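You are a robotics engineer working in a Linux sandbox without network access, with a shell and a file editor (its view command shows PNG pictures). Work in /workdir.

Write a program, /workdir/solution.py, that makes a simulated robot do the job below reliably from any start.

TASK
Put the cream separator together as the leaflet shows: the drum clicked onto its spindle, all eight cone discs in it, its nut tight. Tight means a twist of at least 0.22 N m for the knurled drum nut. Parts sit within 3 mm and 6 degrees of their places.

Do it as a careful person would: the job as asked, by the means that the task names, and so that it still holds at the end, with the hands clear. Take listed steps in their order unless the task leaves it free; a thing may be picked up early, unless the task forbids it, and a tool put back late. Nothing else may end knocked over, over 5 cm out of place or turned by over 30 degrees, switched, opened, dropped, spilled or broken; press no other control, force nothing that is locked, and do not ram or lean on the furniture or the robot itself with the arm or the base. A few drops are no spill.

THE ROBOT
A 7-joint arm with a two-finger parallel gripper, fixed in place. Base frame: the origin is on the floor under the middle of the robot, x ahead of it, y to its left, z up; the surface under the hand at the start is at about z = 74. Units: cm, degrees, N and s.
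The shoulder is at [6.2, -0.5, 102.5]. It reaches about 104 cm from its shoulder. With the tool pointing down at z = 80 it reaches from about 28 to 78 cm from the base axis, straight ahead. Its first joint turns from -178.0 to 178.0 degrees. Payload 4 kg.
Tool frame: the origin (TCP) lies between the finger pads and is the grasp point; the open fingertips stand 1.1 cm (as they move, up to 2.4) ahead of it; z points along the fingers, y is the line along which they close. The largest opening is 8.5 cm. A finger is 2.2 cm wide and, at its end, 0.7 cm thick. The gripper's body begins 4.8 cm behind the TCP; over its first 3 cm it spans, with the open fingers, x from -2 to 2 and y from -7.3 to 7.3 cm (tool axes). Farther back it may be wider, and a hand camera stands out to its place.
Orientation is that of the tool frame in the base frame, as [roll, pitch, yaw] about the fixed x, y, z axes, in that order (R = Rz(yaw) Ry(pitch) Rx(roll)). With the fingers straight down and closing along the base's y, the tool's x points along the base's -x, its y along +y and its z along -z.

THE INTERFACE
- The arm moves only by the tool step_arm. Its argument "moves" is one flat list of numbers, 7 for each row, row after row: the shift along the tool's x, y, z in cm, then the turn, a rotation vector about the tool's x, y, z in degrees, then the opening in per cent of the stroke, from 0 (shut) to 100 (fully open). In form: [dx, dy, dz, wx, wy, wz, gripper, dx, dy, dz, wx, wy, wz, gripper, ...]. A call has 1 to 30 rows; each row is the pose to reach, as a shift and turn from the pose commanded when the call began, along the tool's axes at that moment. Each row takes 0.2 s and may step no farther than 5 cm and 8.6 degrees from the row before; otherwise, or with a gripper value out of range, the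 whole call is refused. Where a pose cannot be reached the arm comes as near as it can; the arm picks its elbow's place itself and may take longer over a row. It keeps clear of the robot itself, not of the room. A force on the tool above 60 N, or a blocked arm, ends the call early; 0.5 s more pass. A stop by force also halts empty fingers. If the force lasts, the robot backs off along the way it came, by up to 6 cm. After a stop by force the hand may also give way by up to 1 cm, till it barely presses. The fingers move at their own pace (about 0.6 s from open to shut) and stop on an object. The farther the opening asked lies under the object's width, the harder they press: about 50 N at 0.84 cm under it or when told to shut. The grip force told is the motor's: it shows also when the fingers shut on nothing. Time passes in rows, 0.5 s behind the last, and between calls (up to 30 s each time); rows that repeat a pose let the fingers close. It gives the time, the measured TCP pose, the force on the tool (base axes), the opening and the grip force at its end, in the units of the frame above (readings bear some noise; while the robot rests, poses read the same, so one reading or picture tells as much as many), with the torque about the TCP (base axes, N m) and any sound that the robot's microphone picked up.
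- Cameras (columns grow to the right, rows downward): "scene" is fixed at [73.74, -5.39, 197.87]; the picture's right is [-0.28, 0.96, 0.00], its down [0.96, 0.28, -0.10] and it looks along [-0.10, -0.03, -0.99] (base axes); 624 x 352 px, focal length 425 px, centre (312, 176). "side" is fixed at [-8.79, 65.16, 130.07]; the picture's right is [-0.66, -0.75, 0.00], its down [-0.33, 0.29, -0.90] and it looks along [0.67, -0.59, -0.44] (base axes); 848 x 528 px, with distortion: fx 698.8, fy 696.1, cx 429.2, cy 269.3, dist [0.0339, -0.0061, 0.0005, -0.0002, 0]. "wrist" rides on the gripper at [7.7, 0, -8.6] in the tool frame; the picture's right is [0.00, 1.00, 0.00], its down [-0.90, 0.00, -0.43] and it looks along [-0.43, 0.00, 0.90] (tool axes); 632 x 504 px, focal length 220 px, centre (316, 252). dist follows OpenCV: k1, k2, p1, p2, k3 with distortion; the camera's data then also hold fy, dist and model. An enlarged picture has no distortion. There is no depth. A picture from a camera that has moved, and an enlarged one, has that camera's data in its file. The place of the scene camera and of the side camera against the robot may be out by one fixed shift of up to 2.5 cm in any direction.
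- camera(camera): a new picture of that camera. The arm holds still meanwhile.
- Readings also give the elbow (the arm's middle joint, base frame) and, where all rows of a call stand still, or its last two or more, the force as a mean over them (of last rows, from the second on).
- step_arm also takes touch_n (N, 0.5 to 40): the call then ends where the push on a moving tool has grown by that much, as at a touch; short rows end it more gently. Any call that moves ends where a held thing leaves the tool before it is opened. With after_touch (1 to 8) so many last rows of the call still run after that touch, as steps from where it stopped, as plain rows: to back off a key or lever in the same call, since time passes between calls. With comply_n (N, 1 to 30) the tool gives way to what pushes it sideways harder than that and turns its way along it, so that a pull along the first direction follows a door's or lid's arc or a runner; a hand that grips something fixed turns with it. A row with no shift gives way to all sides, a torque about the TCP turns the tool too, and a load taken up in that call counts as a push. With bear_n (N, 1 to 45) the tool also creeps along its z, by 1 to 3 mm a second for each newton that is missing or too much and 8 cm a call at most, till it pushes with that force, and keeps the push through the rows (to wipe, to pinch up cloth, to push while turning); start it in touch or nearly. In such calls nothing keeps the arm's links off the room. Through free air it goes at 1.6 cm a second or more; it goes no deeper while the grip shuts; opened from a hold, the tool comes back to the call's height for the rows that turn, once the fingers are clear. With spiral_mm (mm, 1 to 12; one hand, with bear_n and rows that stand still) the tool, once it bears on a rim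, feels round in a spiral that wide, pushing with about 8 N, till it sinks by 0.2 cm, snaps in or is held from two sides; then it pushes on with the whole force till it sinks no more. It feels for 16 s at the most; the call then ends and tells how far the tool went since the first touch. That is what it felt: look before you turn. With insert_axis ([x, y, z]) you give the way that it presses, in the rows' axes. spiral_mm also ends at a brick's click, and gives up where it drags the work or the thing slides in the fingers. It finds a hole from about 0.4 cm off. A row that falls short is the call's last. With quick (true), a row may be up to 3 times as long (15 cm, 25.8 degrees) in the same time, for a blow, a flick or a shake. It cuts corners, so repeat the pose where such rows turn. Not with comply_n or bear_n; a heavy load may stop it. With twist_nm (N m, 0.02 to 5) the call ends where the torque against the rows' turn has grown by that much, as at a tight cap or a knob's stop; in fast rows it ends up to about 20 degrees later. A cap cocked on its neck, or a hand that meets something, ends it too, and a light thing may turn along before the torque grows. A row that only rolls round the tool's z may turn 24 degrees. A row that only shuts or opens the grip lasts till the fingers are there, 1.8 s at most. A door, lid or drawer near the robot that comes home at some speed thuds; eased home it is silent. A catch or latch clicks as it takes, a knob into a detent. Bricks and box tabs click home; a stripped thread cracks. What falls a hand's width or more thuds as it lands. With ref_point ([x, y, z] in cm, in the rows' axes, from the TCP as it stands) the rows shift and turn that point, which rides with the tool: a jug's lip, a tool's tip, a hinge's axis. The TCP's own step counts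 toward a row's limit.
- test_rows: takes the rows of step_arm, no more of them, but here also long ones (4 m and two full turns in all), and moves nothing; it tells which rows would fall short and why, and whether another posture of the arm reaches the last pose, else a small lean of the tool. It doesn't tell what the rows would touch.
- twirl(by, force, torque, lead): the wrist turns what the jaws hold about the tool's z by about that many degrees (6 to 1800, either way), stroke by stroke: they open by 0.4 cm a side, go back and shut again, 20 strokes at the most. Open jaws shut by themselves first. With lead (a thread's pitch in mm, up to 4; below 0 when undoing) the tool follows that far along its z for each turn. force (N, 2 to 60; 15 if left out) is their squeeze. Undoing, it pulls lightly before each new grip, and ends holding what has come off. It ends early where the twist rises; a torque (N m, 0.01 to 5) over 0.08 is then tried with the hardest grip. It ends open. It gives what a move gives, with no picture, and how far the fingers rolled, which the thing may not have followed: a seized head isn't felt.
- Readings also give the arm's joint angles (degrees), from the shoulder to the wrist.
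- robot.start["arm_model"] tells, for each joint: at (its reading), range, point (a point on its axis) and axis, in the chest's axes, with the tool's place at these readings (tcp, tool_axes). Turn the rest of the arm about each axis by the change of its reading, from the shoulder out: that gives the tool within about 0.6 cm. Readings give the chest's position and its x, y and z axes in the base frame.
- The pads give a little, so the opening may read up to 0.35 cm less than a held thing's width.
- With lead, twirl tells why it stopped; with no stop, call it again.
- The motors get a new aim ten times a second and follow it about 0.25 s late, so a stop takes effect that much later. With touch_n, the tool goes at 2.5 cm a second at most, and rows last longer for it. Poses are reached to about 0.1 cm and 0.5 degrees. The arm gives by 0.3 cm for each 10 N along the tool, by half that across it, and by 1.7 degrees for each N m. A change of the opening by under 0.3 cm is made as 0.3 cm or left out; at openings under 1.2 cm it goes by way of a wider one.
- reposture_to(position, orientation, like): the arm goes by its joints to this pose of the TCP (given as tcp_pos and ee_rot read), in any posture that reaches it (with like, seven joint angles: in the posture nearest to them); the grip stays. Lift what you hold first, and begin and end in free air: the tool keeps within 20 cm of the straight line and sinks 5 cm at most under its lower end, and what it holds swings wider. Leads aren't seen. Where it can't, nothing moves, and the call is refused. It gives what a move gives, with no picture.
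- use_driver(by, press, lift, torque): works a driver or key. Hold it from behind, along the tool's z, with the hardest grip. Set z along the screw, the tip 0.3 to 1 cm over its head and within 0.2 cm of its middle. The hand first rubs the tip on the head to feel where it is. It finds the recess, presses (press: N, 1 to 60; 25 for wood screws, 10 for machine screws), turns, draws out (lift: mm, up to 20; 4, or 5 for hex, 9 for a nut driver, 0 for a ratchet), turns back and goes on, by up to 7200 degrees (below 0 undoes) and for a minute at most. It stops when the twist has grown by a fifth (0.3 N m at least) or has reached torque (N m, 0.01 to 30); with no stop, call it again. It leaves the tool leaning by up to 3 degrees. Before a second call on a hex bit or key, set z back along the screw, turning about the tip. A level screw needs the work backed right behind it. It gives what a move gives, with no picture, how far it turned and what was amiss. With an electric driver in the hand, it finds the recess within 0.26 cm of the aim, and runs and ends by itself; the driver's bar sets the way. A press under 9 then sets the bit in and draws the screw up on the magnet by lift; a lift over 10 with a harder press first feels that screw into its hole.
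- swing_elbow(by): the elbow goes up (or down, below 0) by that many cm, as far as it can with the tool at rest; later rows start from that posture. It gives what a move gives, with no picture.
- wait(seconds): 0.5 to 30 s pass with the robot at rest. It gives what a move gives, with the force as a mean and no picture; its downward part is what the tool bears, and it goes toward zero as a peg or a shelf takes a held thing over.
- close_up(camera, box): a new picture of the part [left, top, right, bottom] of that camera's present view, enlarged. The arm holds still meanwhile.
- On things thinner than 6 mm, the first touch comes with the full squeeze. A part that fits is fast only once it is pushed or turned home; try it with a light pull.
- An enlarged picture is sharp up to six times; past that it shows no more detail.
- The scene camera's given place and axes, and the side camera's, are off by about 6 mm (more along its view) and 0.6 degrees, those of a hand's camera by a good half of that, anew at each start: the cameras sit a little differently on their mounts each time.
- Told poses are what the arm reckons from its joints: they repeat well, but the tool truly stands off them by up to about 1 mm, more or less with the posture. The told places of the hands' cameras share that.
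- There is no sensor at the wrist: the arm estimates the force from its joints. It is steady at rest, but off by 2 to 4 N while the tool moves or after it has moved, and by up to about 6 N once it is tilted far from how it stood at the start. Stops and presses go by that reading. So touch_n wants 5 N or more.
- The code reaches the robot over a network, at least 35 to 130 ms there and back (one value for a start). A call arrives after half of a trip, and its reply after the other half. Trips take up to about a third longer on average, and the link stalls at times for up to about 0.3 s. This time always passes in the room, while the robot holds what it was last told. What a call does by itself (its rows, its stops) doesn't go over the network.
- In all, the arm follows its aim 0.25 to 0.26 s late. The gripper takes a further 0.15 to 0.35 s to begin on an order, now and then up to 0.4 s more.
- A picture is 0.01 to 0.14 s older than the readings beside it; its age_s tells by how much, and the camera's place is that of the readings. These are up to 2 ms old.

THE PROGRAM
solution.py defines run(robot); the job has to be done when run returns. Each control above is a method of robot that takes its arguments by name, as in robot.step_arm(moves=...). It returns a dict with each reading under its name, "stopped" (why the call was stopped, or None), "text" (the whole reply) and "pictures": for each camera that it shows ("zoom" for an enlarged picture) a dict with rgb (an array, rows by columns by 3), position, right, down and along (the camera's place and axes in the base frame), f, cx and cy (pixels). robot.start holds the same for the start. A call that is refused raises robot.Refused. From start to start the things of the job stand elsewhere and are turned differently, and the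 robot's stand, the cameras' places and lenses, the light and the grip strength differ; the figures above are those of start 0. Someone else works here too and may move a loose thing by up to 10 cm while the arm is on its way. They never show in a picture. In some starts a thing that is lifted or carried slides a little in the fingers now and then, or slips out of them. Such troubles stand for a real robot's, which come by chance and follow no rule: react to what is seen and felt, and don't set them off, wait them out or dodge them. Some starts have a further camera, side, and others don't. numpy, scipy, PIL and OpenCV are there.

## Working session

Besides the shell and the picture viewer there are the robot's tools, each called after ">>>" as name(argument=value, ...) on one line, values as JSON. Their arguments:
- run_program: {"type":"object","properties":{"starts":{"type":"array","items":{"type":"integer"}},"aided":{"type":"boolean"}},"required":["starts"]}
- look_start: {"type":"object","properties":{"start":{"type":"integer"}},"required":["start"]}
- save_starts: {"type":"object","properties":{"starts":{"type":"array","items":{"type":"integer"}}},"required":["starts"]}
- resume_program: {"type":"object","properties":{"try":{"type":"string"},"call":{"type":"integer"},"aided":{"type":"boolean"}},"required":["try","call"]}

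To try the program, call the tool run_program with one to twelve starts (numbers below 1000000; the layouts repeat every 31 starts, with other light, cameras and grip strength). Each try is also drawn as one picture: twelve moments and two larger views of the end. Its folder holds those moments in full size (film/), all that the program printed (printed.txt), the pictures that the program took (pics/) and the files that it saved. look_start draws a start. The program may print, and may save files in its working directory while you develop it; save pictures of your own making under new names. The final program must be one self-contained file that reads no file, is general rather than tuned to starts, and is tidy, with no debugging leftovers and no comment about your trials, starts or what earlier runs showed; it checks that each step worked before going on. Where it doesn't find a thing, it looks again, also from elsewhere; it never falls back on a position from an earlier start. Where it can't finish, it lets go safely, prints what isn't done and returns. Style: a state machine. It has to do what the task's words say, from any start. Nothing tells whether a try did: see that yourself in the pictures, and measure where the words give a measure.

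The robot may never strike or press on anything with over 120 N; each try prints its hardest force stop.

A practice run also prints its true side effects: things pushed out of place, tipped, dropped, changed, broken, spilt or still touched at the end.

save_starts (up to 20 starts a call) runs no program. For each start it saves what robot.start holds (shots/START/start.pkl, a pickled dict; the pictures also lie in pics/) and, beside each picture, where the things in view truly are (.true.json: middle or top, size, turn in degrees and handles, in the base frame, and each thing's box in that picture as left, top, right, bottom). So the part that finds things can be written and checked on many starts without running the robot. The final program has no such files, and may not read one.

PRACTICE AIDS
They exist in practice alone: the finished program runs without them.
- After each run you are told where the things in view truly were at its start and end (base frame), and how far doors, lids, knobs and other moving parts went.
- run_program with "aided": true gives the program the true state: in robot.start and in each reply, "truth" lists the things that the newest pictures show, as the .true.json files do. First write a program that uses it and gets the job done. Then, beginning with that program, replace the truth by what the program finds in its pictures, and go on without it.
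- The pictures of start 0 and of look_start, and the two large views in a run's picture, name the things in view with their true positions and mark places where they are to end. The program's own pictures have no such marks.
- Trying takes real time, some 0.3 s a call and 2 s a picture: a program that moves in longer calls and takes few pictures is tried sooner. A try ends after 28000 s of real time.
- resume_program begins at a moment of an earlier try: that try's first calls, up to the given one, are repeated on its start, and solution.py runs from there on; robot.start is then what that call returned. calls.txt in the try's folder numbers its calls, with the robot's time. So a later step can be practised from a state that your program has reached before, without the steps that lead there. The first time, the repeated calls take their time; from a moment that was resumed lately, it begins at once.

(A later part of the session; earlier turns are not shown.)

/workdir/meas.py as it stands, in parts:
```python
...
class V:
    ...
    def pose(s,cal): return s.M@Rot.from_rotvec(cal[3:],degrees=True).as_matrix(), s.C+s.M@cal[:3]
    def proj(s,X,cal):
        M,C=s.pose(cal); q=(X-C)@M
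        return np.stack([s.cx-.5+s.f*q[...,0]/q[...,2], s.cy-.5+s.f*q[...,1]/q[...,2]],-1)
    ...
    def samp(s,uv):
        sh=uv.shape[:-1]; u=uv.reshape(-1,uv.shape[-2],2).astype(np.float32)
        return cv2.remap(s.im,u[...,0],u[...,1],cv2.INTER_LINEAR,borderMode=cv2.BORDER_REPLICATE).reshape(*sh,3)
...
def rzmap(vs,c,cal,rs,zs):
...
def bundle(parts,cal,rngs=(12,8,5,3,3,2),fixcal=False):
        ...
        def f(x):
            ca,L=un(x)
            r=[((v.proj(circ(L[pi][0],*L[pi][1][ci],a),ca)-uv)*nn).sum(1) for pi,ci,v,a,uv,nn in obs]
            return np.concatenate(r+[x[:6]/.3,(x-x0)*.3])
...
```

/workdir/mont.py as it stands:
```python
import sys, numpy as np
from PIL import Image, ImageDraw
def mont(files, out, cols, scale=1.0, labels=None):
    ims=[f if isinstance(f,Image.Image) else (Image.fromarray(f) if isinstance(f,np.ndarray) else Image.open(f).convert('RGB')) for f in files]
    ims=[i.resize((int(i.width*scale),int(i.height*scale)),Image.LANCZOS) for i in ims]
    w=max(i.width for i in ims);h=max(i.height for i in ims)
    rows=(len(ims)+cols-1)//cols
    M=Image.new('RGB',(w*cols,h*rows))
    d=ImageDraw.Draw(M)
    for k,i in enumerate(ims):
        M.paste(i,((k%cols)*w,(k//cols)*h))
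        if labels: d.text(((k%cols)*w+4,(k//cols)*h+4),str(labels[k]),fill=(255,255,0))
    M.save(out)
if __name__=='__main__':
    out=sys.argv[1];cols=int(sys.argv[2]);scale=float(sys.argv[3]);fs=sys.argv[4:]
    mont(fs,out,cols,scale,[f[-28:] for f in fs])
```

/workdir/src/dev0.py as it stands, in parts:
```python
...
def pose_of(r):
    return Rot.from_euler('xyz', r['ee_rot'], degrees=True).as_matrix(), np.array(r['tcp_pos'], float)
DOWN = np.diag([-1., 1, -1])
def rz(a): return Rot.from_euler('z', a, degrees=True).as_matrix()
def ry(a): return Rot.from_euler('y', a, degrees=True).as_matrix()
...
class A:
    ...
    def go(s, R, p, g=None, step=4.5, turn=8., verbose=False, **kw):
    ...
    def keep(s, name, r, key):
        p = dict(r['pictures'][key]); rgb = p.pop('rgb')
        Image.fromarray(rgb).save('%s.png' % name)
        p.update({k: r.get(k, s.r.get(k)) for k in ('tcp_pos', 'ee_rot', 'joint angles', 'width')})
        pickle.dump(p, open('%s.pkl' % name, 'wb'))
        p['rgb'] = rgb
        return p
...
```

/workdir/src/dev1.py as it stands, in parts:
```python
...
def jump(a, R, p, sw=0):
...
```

View /workdir/v/a.png

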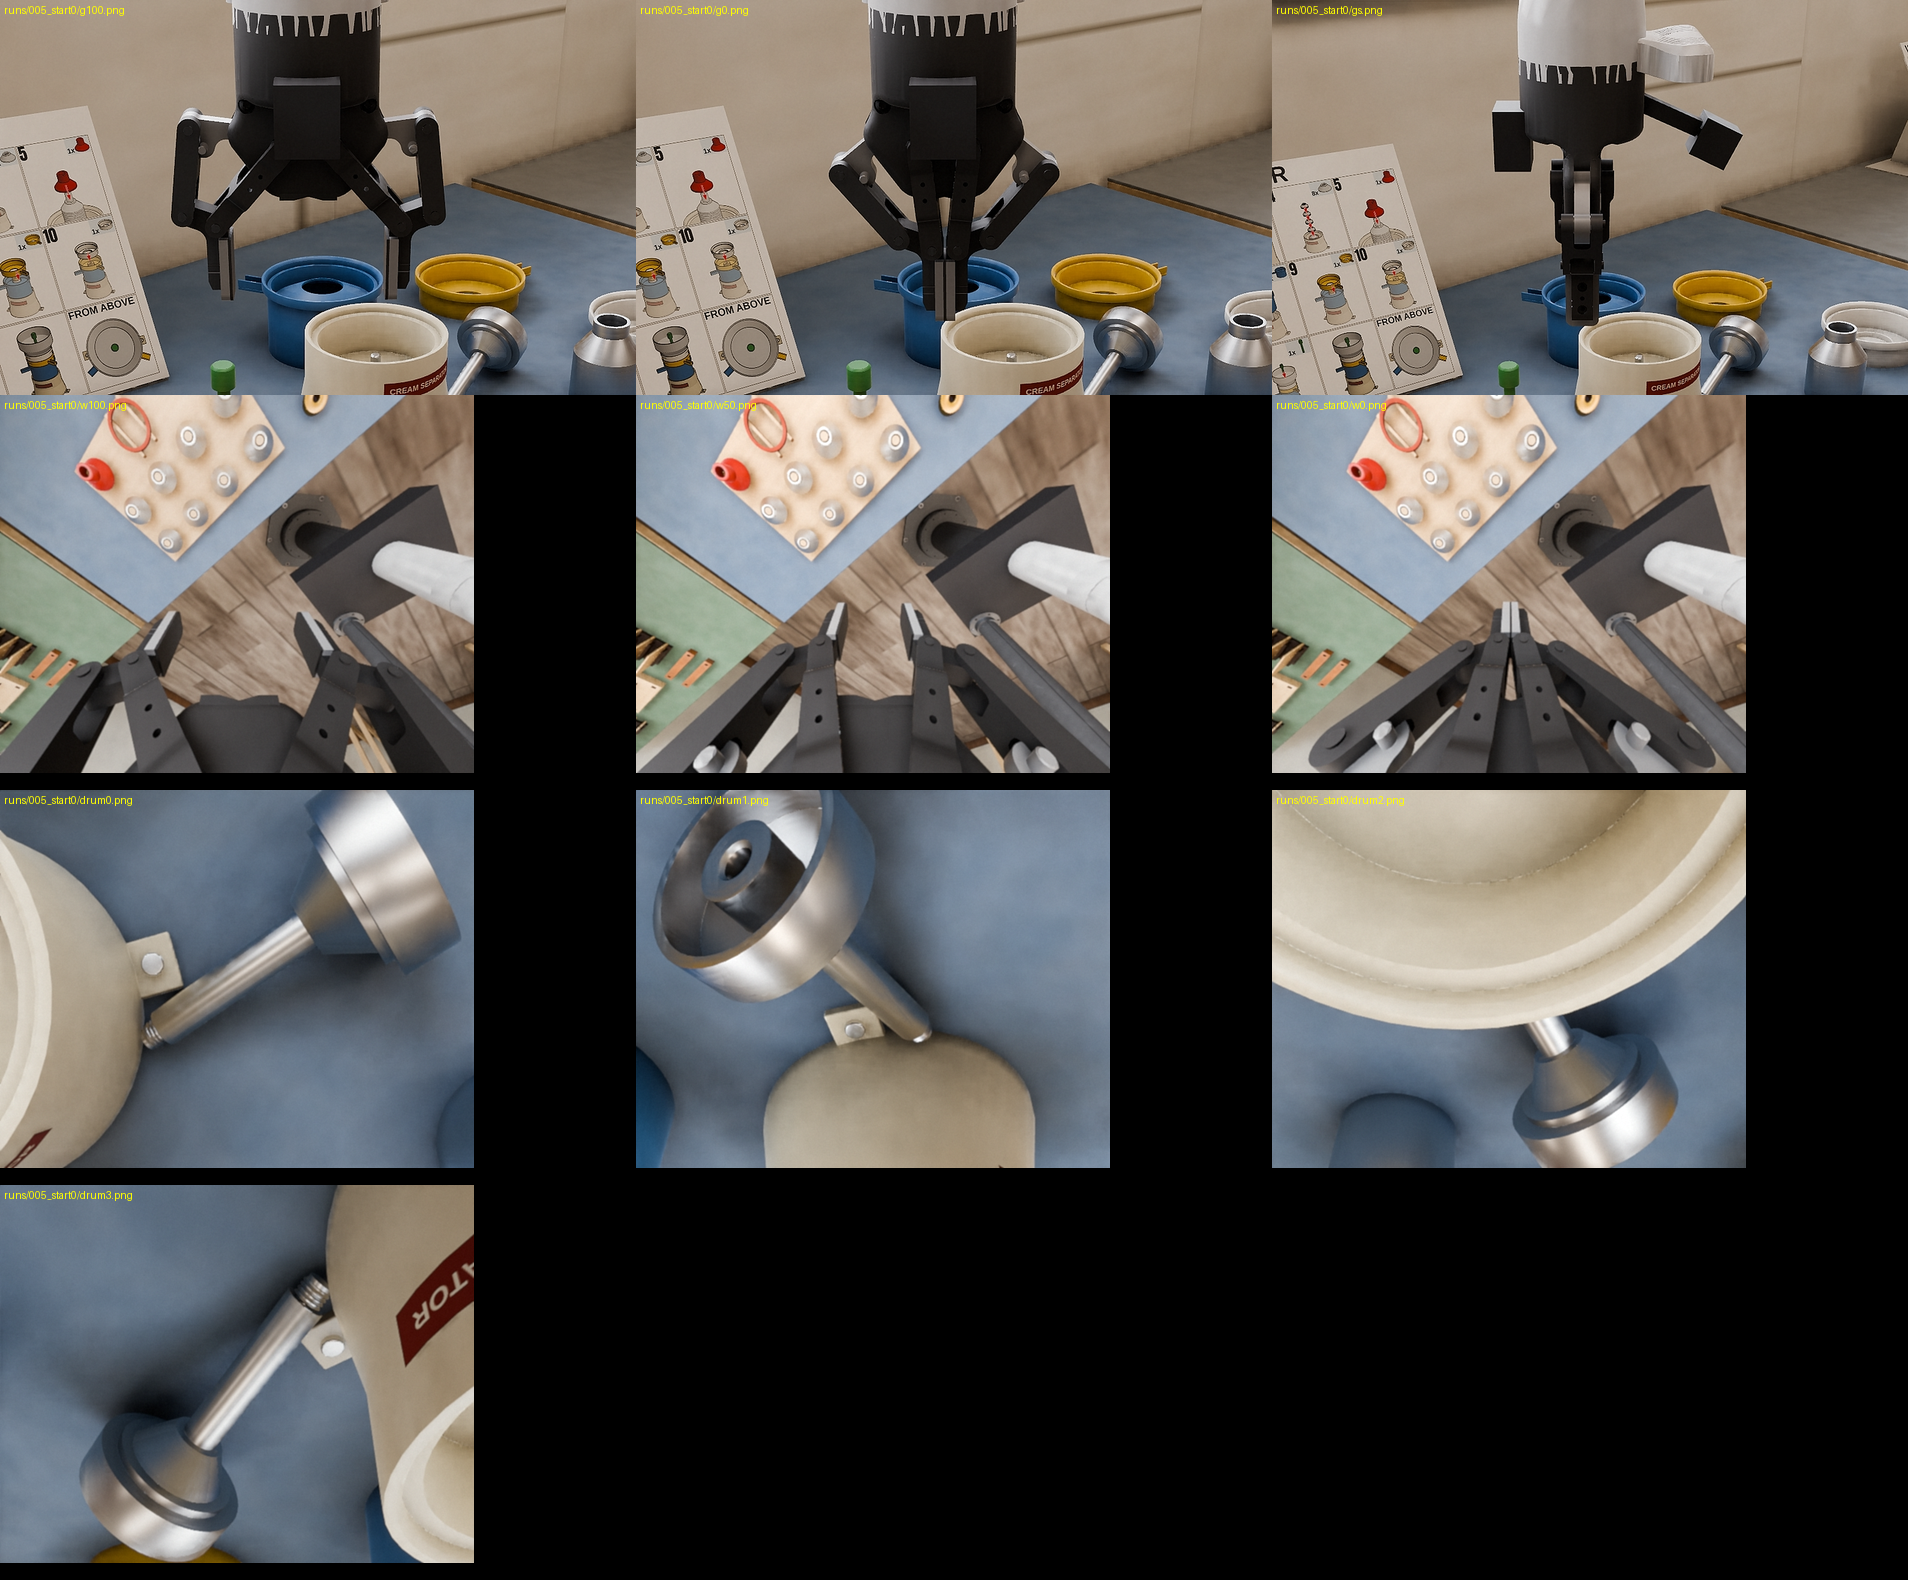

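```bash
cd /workdir; cat > m4.py <<'E'
from meas import *
from mont import mont
import glob
from scipy.ndimage import maximum_filter
d='runs/005_start0/'; cal=np.load('cal0.npy')
L=lambda n,d=d:[V(f[:-4]) for f in sorted(glob.glob(d+n+'[0-9]*.png'))]
def tri(vs,px):
    s=least_squares(lambda X:np.concatenate([v.proj(X,cal)-p for v,p in zip(vs,px)]),[58,0,78]); print('tri',np.round(s.x,2),np.round(s.fun,1)); return s.x
vs=L('drum'); v4=L('drum','runs/004_start0/')
tip=tri([vs[0],vs[3],v4[0],v4[1],v4[2]],[(193,331),(424,122),(496,207),(508,174),(491,247)])
root=tri([vs[0],vs[3],v4[0],v4[1],v4[2]],[(408,184),(270,345),(276,274),(274,277),(272,249)])
np.save('drumax.npy',[root,tip])
a=(tip-root)/np.linalg.norm(tip-root); print(a,np.degrees(np.arcsin(a[2])),np.linalg.norm(tip-root))
# side-on rectification: plane through axis, facing the camera
ims=[]
for v in (v4[0],vs[0],v4[2]):
    M,C=v.pose(cal); n=np.cross(a,C-root); n/=np.linalg.norm(n)
    s=np.arange(-6,8.5,.01);t=np.arange(-4.2,4.2,.01)
    X=root+s[None,:,None]*a+t[:,None,None]*n
    im=v.samp(v.proj(X,cal)).clip(0,255).astype(np.uint8).copy()
    for k in range(-6,9): im[:, int((k+6)*100)%im.shape[1]]=(255,255,0) if k==0 else (0,160,0)
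    for k in range(-4,5): im[int((k+4.2)*100)]=(255,255,0) if k==0 else (0,160,0)
    ims.append(im)
mont(ims[:2],'v/a.png',1,1)
def peaks(n,vs,c,rmax,zmax,k=12,z0=-.2):
    rs=np.arange(.2,rmax,.02);zs=np.arange(74+z0,74+zmax,.04)
    ms=rzmap(vs,c,cal,rs,zs); m=np.prod(ms,0)**(1/len(ms))
    print(n,[(round(float(rs[j]),2),round(float(zs[i]-74),2),round(float(m[i,j]),2)) for i,j in sorted(zip(*np.where((m==maximum_filter(m,9))&(m>.2))),key=lambda t:-m[t])[:k]])
n4=L('nut','runs/004_start0/'); X=tri(n4,[(252,331),(252,331)])
Q=[dict(n='nut',v=L('nut'),c=X[:2],cs=[(1.8,X[2])])]; bundle(Q,cal,(12,8,5,3,2),True); peaks('nut',Q[0]['v'],Q[0]['c'],2.5,2)
n4=L('plug','runs/004_start0/'); X=tri(n4,[(309,283),(313,429)])
Q=[dict(n='plug',v=L('plug'),c=X[:2],cs=[(1.,X[2]-.15)])]; bundle(Q,cal,(12,8,5,3,2),True); peaks('plug',Q[0]['v'],Q[0]['c'],1.5,10,14)
E
python3 m4.py
```

```text
tri [ 55.4  -10.03  74.66] [ 0.4  5.3  6.8  3.3 -3.4 -0.5 -1.1 -3.1 -2.8 -0.1]
tri [ 57.66 -17.53  77.28] [ 0.1  0.4 -3.2 -4.2 -2.1  0.1  2.  -1.6 -1.8  6.7]
[-0.27282522  0.90818276 -0.31744365] -18.50839774375056 8.258743901351025
tri [4.435e+01 3.000e-02 7.542e+01] [ 1.2 -0.  -1.2  0. ]
nut [4.437e+01 3.000e-02]
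   r 1.899 z 1.340 ['46/0.8', '88/0.3', '12/0.8', '86/0.2']
cal [-0.093 -0.018 -0.393  0.002 -0.046 -0.071]
nut [(0.64, 1.36, 0.88), (1.9, 1.36, 0.82), (1.84, -0.04, 0.42), (2.12, 0.44, 0.35), (1.48, 1.84, 0.32), (0.92, 1.8, 0.31), (0.72, -0.2, 0.3), (0.82, -0.12, 0.28), (1.42, 0.48, 0.28), (0.64, 0.16, 0.28), (0.52, 0.32, 0.28), (0.7, 2.0, 0.27)]
tri [63.11 11.83 84.07] [ 0. -0. -0.  0.]
plug [63.12 11.82]
   r 0.899 z 10.081 ['70/0.2', '82/0.4', '69/0.5', '58/0.5']
cal [-0.093 -0.018 -0.393  0.002 -0.046 -0.071]
plug [(1.1, 9.92, 0.68), (0.68, 3.08, 0.68), (1.18, 0.8, 0.59), (0.92, 10.0, 0.56), (1.12, 7.92, 0.52), (1.2, 3.04, 0.49), (0.62, 4.28, 0.46), (0.64, 4.8, 0.46), (0.2, 2.04, 0.45), (0.2, 2.36, 0.43), (0.22, 1.72, 0.42), (1.12, 8.4, 0.4), (0.3, 9.12, 0.37), (0.54, -0.2, 0.34)]
```

View /workdir/v/a.png

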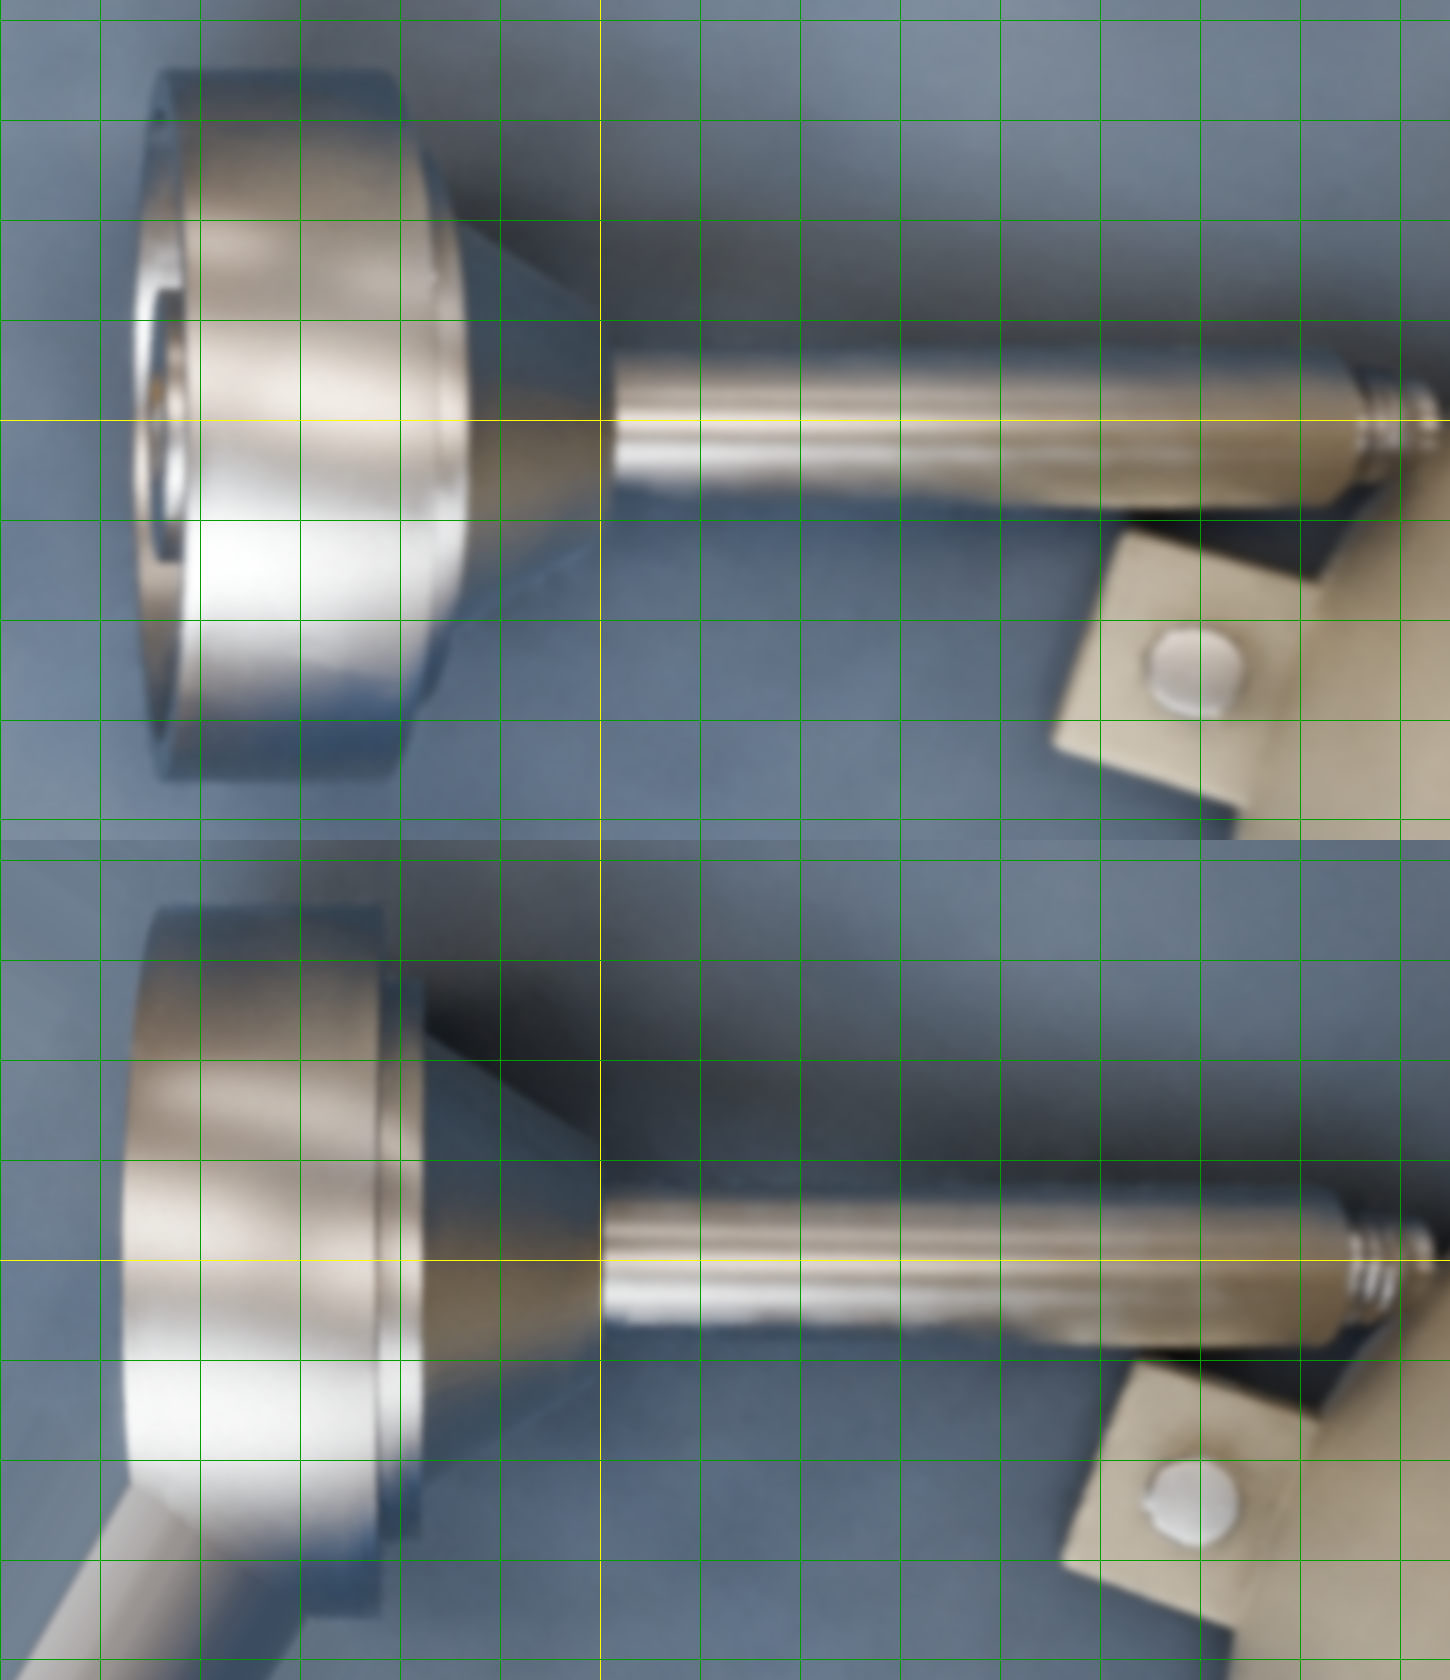

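```bash
cd /workdir; cat src/dev0.py src/dev1.py > solution.py; cat >> solution.py <<'E'
def run(robot):
    a = A(robot)
    R,p=pose_of(a.r); a.go(R,[p[0],p[1],114])
    R = rz(180)@DOWN@ry(10)
    for i,y in enumerate((-32,0,32)):
        if i==0: jump(a,R,[48,y,117])
        else: a.go(R,[48,y,117])
        a.keep('ov%d'%i, robot.close_up(camera='wrist',box=[134,0,498,290]),'zoom')
    a.go(rz(180)@DOWN@ry(45),[58,20,108])
    a.keep('lf', robot.close_up(camera='wrist',box=[134,0,498,290]),'zoom')
E
```

```text
(no output)
```

>>> run_program(starts=[0,1])

```text
start 0: the program ran to its end; ended at 14 s after 9 calls; force stops 0; side effects: none; picture: runs/006_start0/film.png
truly, at the start (base frame, cm): rubber ring middle [62.4, 26.8, 76.0], turned -89.0 degrees; cone disc middle [45.2, 37.0, 77.1], turned -89.0 degrees; cone disc middle [45.4, 28.5, 77.1], turned -89.0 degrees; cone disc middle [45.6, 20.0, 77.1], turned -89.0 degrees; cone disc middle [45.8, 11.5, 77.1], turned -89.0 degrees; cone disc middle [53.7, 37.2, 77.1], turned -89.0 degrees; cone disc middle [53.9, 28.7, 77.1], turned -89.0 degrees; cone disc middle [54.1, 20.2, 77.1], turned -89.0 degrees; cone disc middle [54.3, 11.7, 77.1], turned -89.0 degrees; necked disc middle [62.2, 37.3, 77.8], turned -89.0 degrees; drum hood middle [46.8, -24.4, 78.4], turned 42.0 degrees; milk spout middle [77.0, -10.3, 78.2], turned 109.0 degrees; cream spout middle [72.8, -35.1, 75.8], turned -2.0 degrees; float chamber middle [51.1, -38.9, 75.9], turned -99.0 degrees; float middle [73.4, 21.2, 75.1], turned -116.0 degrees; milk tank middle [45.8, -57.0, 78.2], turned -92.0 degrees
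truly, at the end (base frame, cm): rubber ring middle [62.4, 26.8, 76.0], turned -89.0 degrees; cone disc middle [45.2, 37.0, 77.1], turned -89.0 degrees; cone disc middle [45.4, 28.5, 77.1], turned -89.0 degrees; cone disc middle [45.6, 20.0, 77.1], turned -89.0 degrees; cone disc middle [45.8, 11.5, 77.1], turned -89.0 degrees; cone disc middle [53.7, 37.2, 77.1], turned -89.0 degrees; cone disc middle [53.9, 28.7, 77.1], turned -89.0 degrees; cone disc middle [54.1, 20.2, 77.1], turned -89.0 degrees; cone disc middle [54.3, 11.7, 77.1], turned -89.0 degrees; necked disc middle [62.2, 37.3, 77.8], turned -89.0 degrees; drum hood middle [46.8, -24.4, 78.4], turned 42.0 degrees; milk spout middle [77.0, -10.3, 78.2], turned 109.0 degrees; cream spout middle [72.8, -35.1, 75.8], turned -2.0 degrees; float chamber middle [51.1, -38.9, 75.9], turned -99.0 degrees; float middle [73.4, 21.2, 75.1], turned -116.0 degrees; milk tank middle [45.8, -57.0, 78.2], turned -92.0 degrees
go t=1.0 [ 46.65  27.85 114.  ] err [-0.02  0.01  0.  ] [-0.1 -0.1 -0. ] None [27.0, 26.2, -13.9, 56.0, 6.2, 98.3, 141.4] [2.1, -0.8, 2.7] 8.52 []
jump dt=5.8 [ 48 -32 117] err [-0.06 -0.05  0.03] [ 0.1 -0.2  0.1] None [-41.  25.   0.  52.  -7.  95.  40.] [ 0.1  0.3  0.7 -0.6 -0.4  0.6  0.3] [0.4, 0.5, 2.0]
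go t=9.9 [ 48   0 117] err [ 0.07 -0.04 -0.15] [-0.02  0.    0.1 ] None [-9.0, 7.8, -10.6, 76.6, 1.7, 85.8, -1.5] [2.2, 1.4, 3.4] 8.52 []
go t=12.5 [ 48  32 117] err [-0.22  0.08  0.  ] [-0.13  0.3  -0.39] None [30.4, 26.5, -22.0, 51.9, 17.7, 96.2, -46.4] [-0.3, -1.0, 1.7] 8.52 []
go t=14.3 [ 58  20 108] err [-0.03  0.02  0.03] [0.21 0.   0.49] None [3.0, 14.2, -37.3, 104.5, 58.8, 39.7, -76.3] [0.4, 3.1, 2.3] 8.52 []

start 1: the program ran to its end; ended at 16 s after 9 calls; force stops 0; side effects: none; picture: runs/006_start1/film.png
truly, at the start (base frame, cm): rubber ring middle [60.1, 25.7, 76.0], turned -89.0 degrees; cone disc middle [42.9, 35.9, 77.1], turned -89.0 degrees; cone disc middle [43.1, 27.4, 77.1], turned -89.0 degrees; cone disc middle [43.3, 18.9, 77.1], turned -89.0 degrees; cone disc middle [43.4, 10.4, 77.1], turned -89.0 degrees; cone disc middle [51.4, 36.0, 77.1], turned -89.0 degrees; cone disc middle [51.6, 27.5, 77.1], turned -89.0 degrees; cone disc middle [51.8, 19.0, 77.1], turned -89.0 degrees; cone disc middle [51.9, 10.5, 77.1], turned -89.0 degrees; necked disc middle [59.9, 36.2, 77.8], turned -89.0 degrees; drum hood middle [45.9, -25.7, 78.4], turned 6.0 degrees; milk spout middle [70.9, -14.5, 78.2], turned -173.0 degrees; cream spout middle [77.7, -35.7, 75.8], turned 81.0 degrees; float chamber middle [46.3, -38.7, 75.9], turned -95.0 degrees; float middle [76.3, 25.9, 75.1], turned -111.0 degrees; milk tank middle [51.4, -56.5, 78.2], turned -81.0 degrees
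truly, at the end (base frame, cm): rubber ring middle [60.1, 25.7, 76.0], turned -89.0 degrees; cone disc middle [42.9, 35.9, 77.1], turned -89.0 degrees; cone disc middle [43.1, 27.4, 77.1], turned -89.0 degrees; cone disc middle [43.3, 18.9, 77.1], turned -89.0 degrees; cone disc middle [43.4, 10.4, 77.1], turned -89.0 degrees; cone disc middle [51.4, 36.0, 77.1], turned -89.0 degrees; cone disc middle [51.6, 27.5, 77.1], turned -89.0 degrees; cone disc middle [51.8, 19.0, 77.1], turned -89.0 degrees; cone disc middle [51.9, 10.5, 77.1], turned -89.0 degrees; necked disc middle [59.9, 36.2, 77.8], turned -89.0 degrees; drum hood middle [45.9, -25.7, 78.4], turned 6.0 degrees; milk spout middle [70.9, -14.5, 78.2], turned -173.0 degrees; cream spout middle [77.7, -35.7, 75.8], turned 81.0 degrees; float chamber middle [46.3, -38.7, 75.9], turned -95.0 degrees; float middle [76.3, 25.9, 75.1], turned -111.0 degrees; milk tank middle [51.4, -56.5, 78.2], turned -81.0 degrees
go t=1.5 [ 45.98   1.48 114.  ] err [-0.05  0.05 -0.05] [0. 0. 0.] None [-44.1, 37.7, -95.4, 74.5, 39.2, 105.4, 139.6] [-1.8, 0.2, -3.6] 8.52 []
jump dt=5.7 [ 48 -32 117] err [-0.07  0.    0.  ] [ 0.   0.2 -0.1] None [-41.  25.   0.  52.  -7.  95.  40.] [-1.1 -0.  -1.5  0.   0.6 -0.1 -0.1] [-0.3, 0.4, -0.5]
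go t=9.6 [ 48   0 117] err [0.08 0.08 0.01] [-0.08 -0.2  -0.1 ] None [-10.3, 8.1, -12.5, 76.0, 2.2, 86.3, -1.8] [0.9, -1.6, -0.3] 8.52 []
go t=12.8 [ 48  32 117] err [ 0.12 -0.15  0.13] [ 0.1 -0.2  0. ] None [30.4, 26.9, -21.0, 50.8, 16.7, 96.9, -45.7] [-2.4, -1.1, -0.3] 8.52 []
go t=15.4 [ 58  20 108] err [-0.03  0.08 -0.04] [ 0.1  0.1 -0. ] None [3.7, 14.2, -36.7, 104.5, 59.1, 39.8, -76.2] [-0.6, 1.8, -1.8] 8.52 []
```

```bash
cd /workdir; d=runs/$(ls runs | tail -1); echo $d; python3 mont.py v/a.png 2 1 $d/ov?.png $d/lf.png
```

```text
runs/006_start1
```

View /workdir/v/a.png

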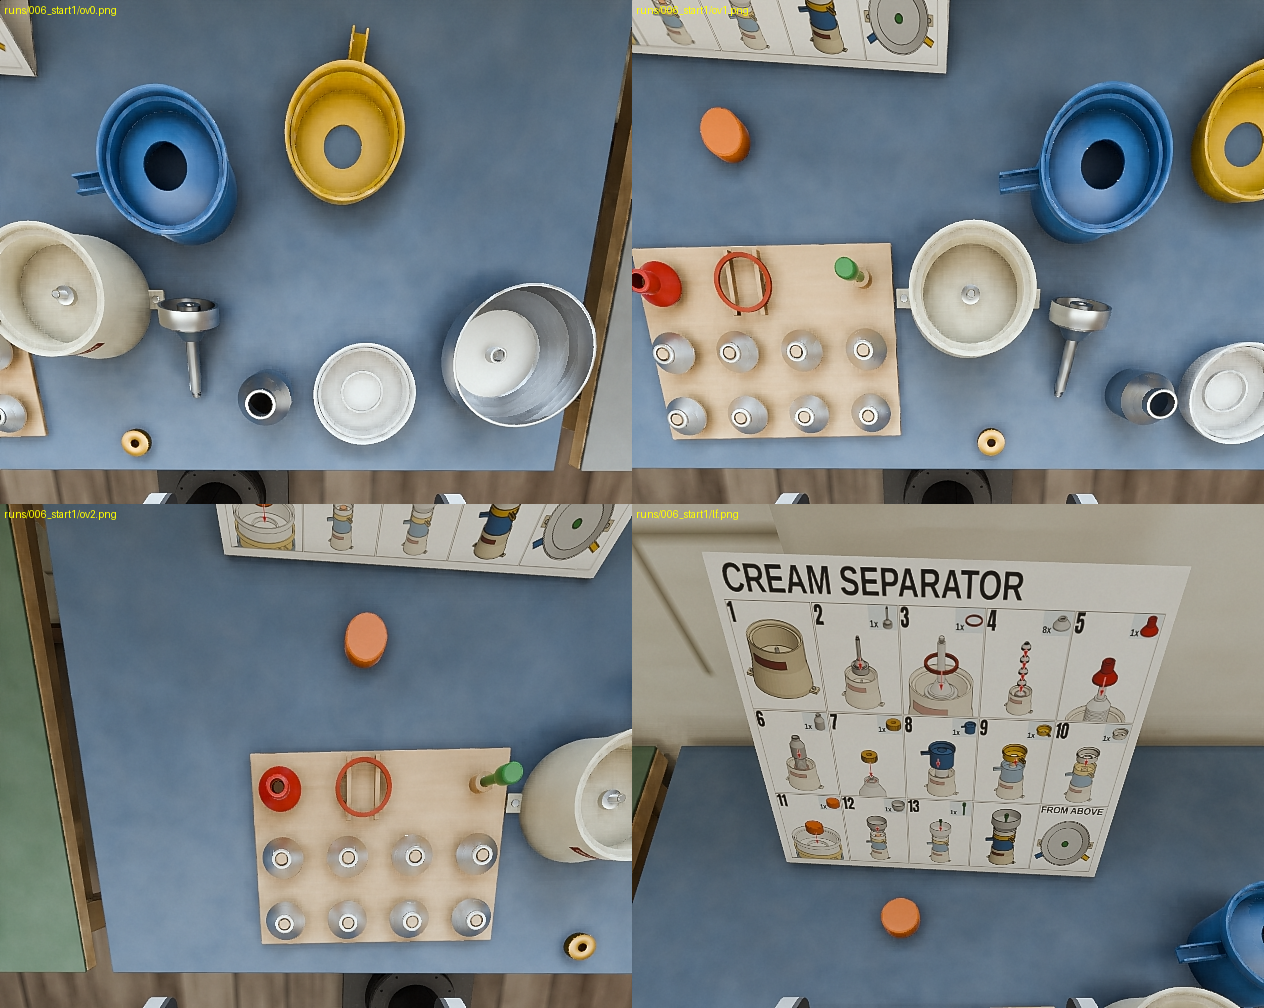

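```bash
cd /workdir; cat src/dev0.py src/dev1.py > solution.py; cat >> solution.py <<'E'
def print(*a): pass
def run(robot):
    a = A(robot)
    R,p=pose_of(a.r); a.go(R,[p[0],p[1],114])
    R = rz(180)@DOWN@ry(13)
    for i,y in enumerate((-33,0,33)):
        if i==0: jump(a,R,[48,y,118])
        else: a.go(R,[48,y,118])
        a.keep('ov%d'%i, robot.close_up(camera='wrist',box=[109,0,523,330]),'zoom')
    a.go(rz(180)@DOWN@ry(45),[58,20,108])
    a.keep('lf', robot.close_up(camera='wrist',box=[134,0,498,290]),'zoom')
E
```

```text
(no output)
```

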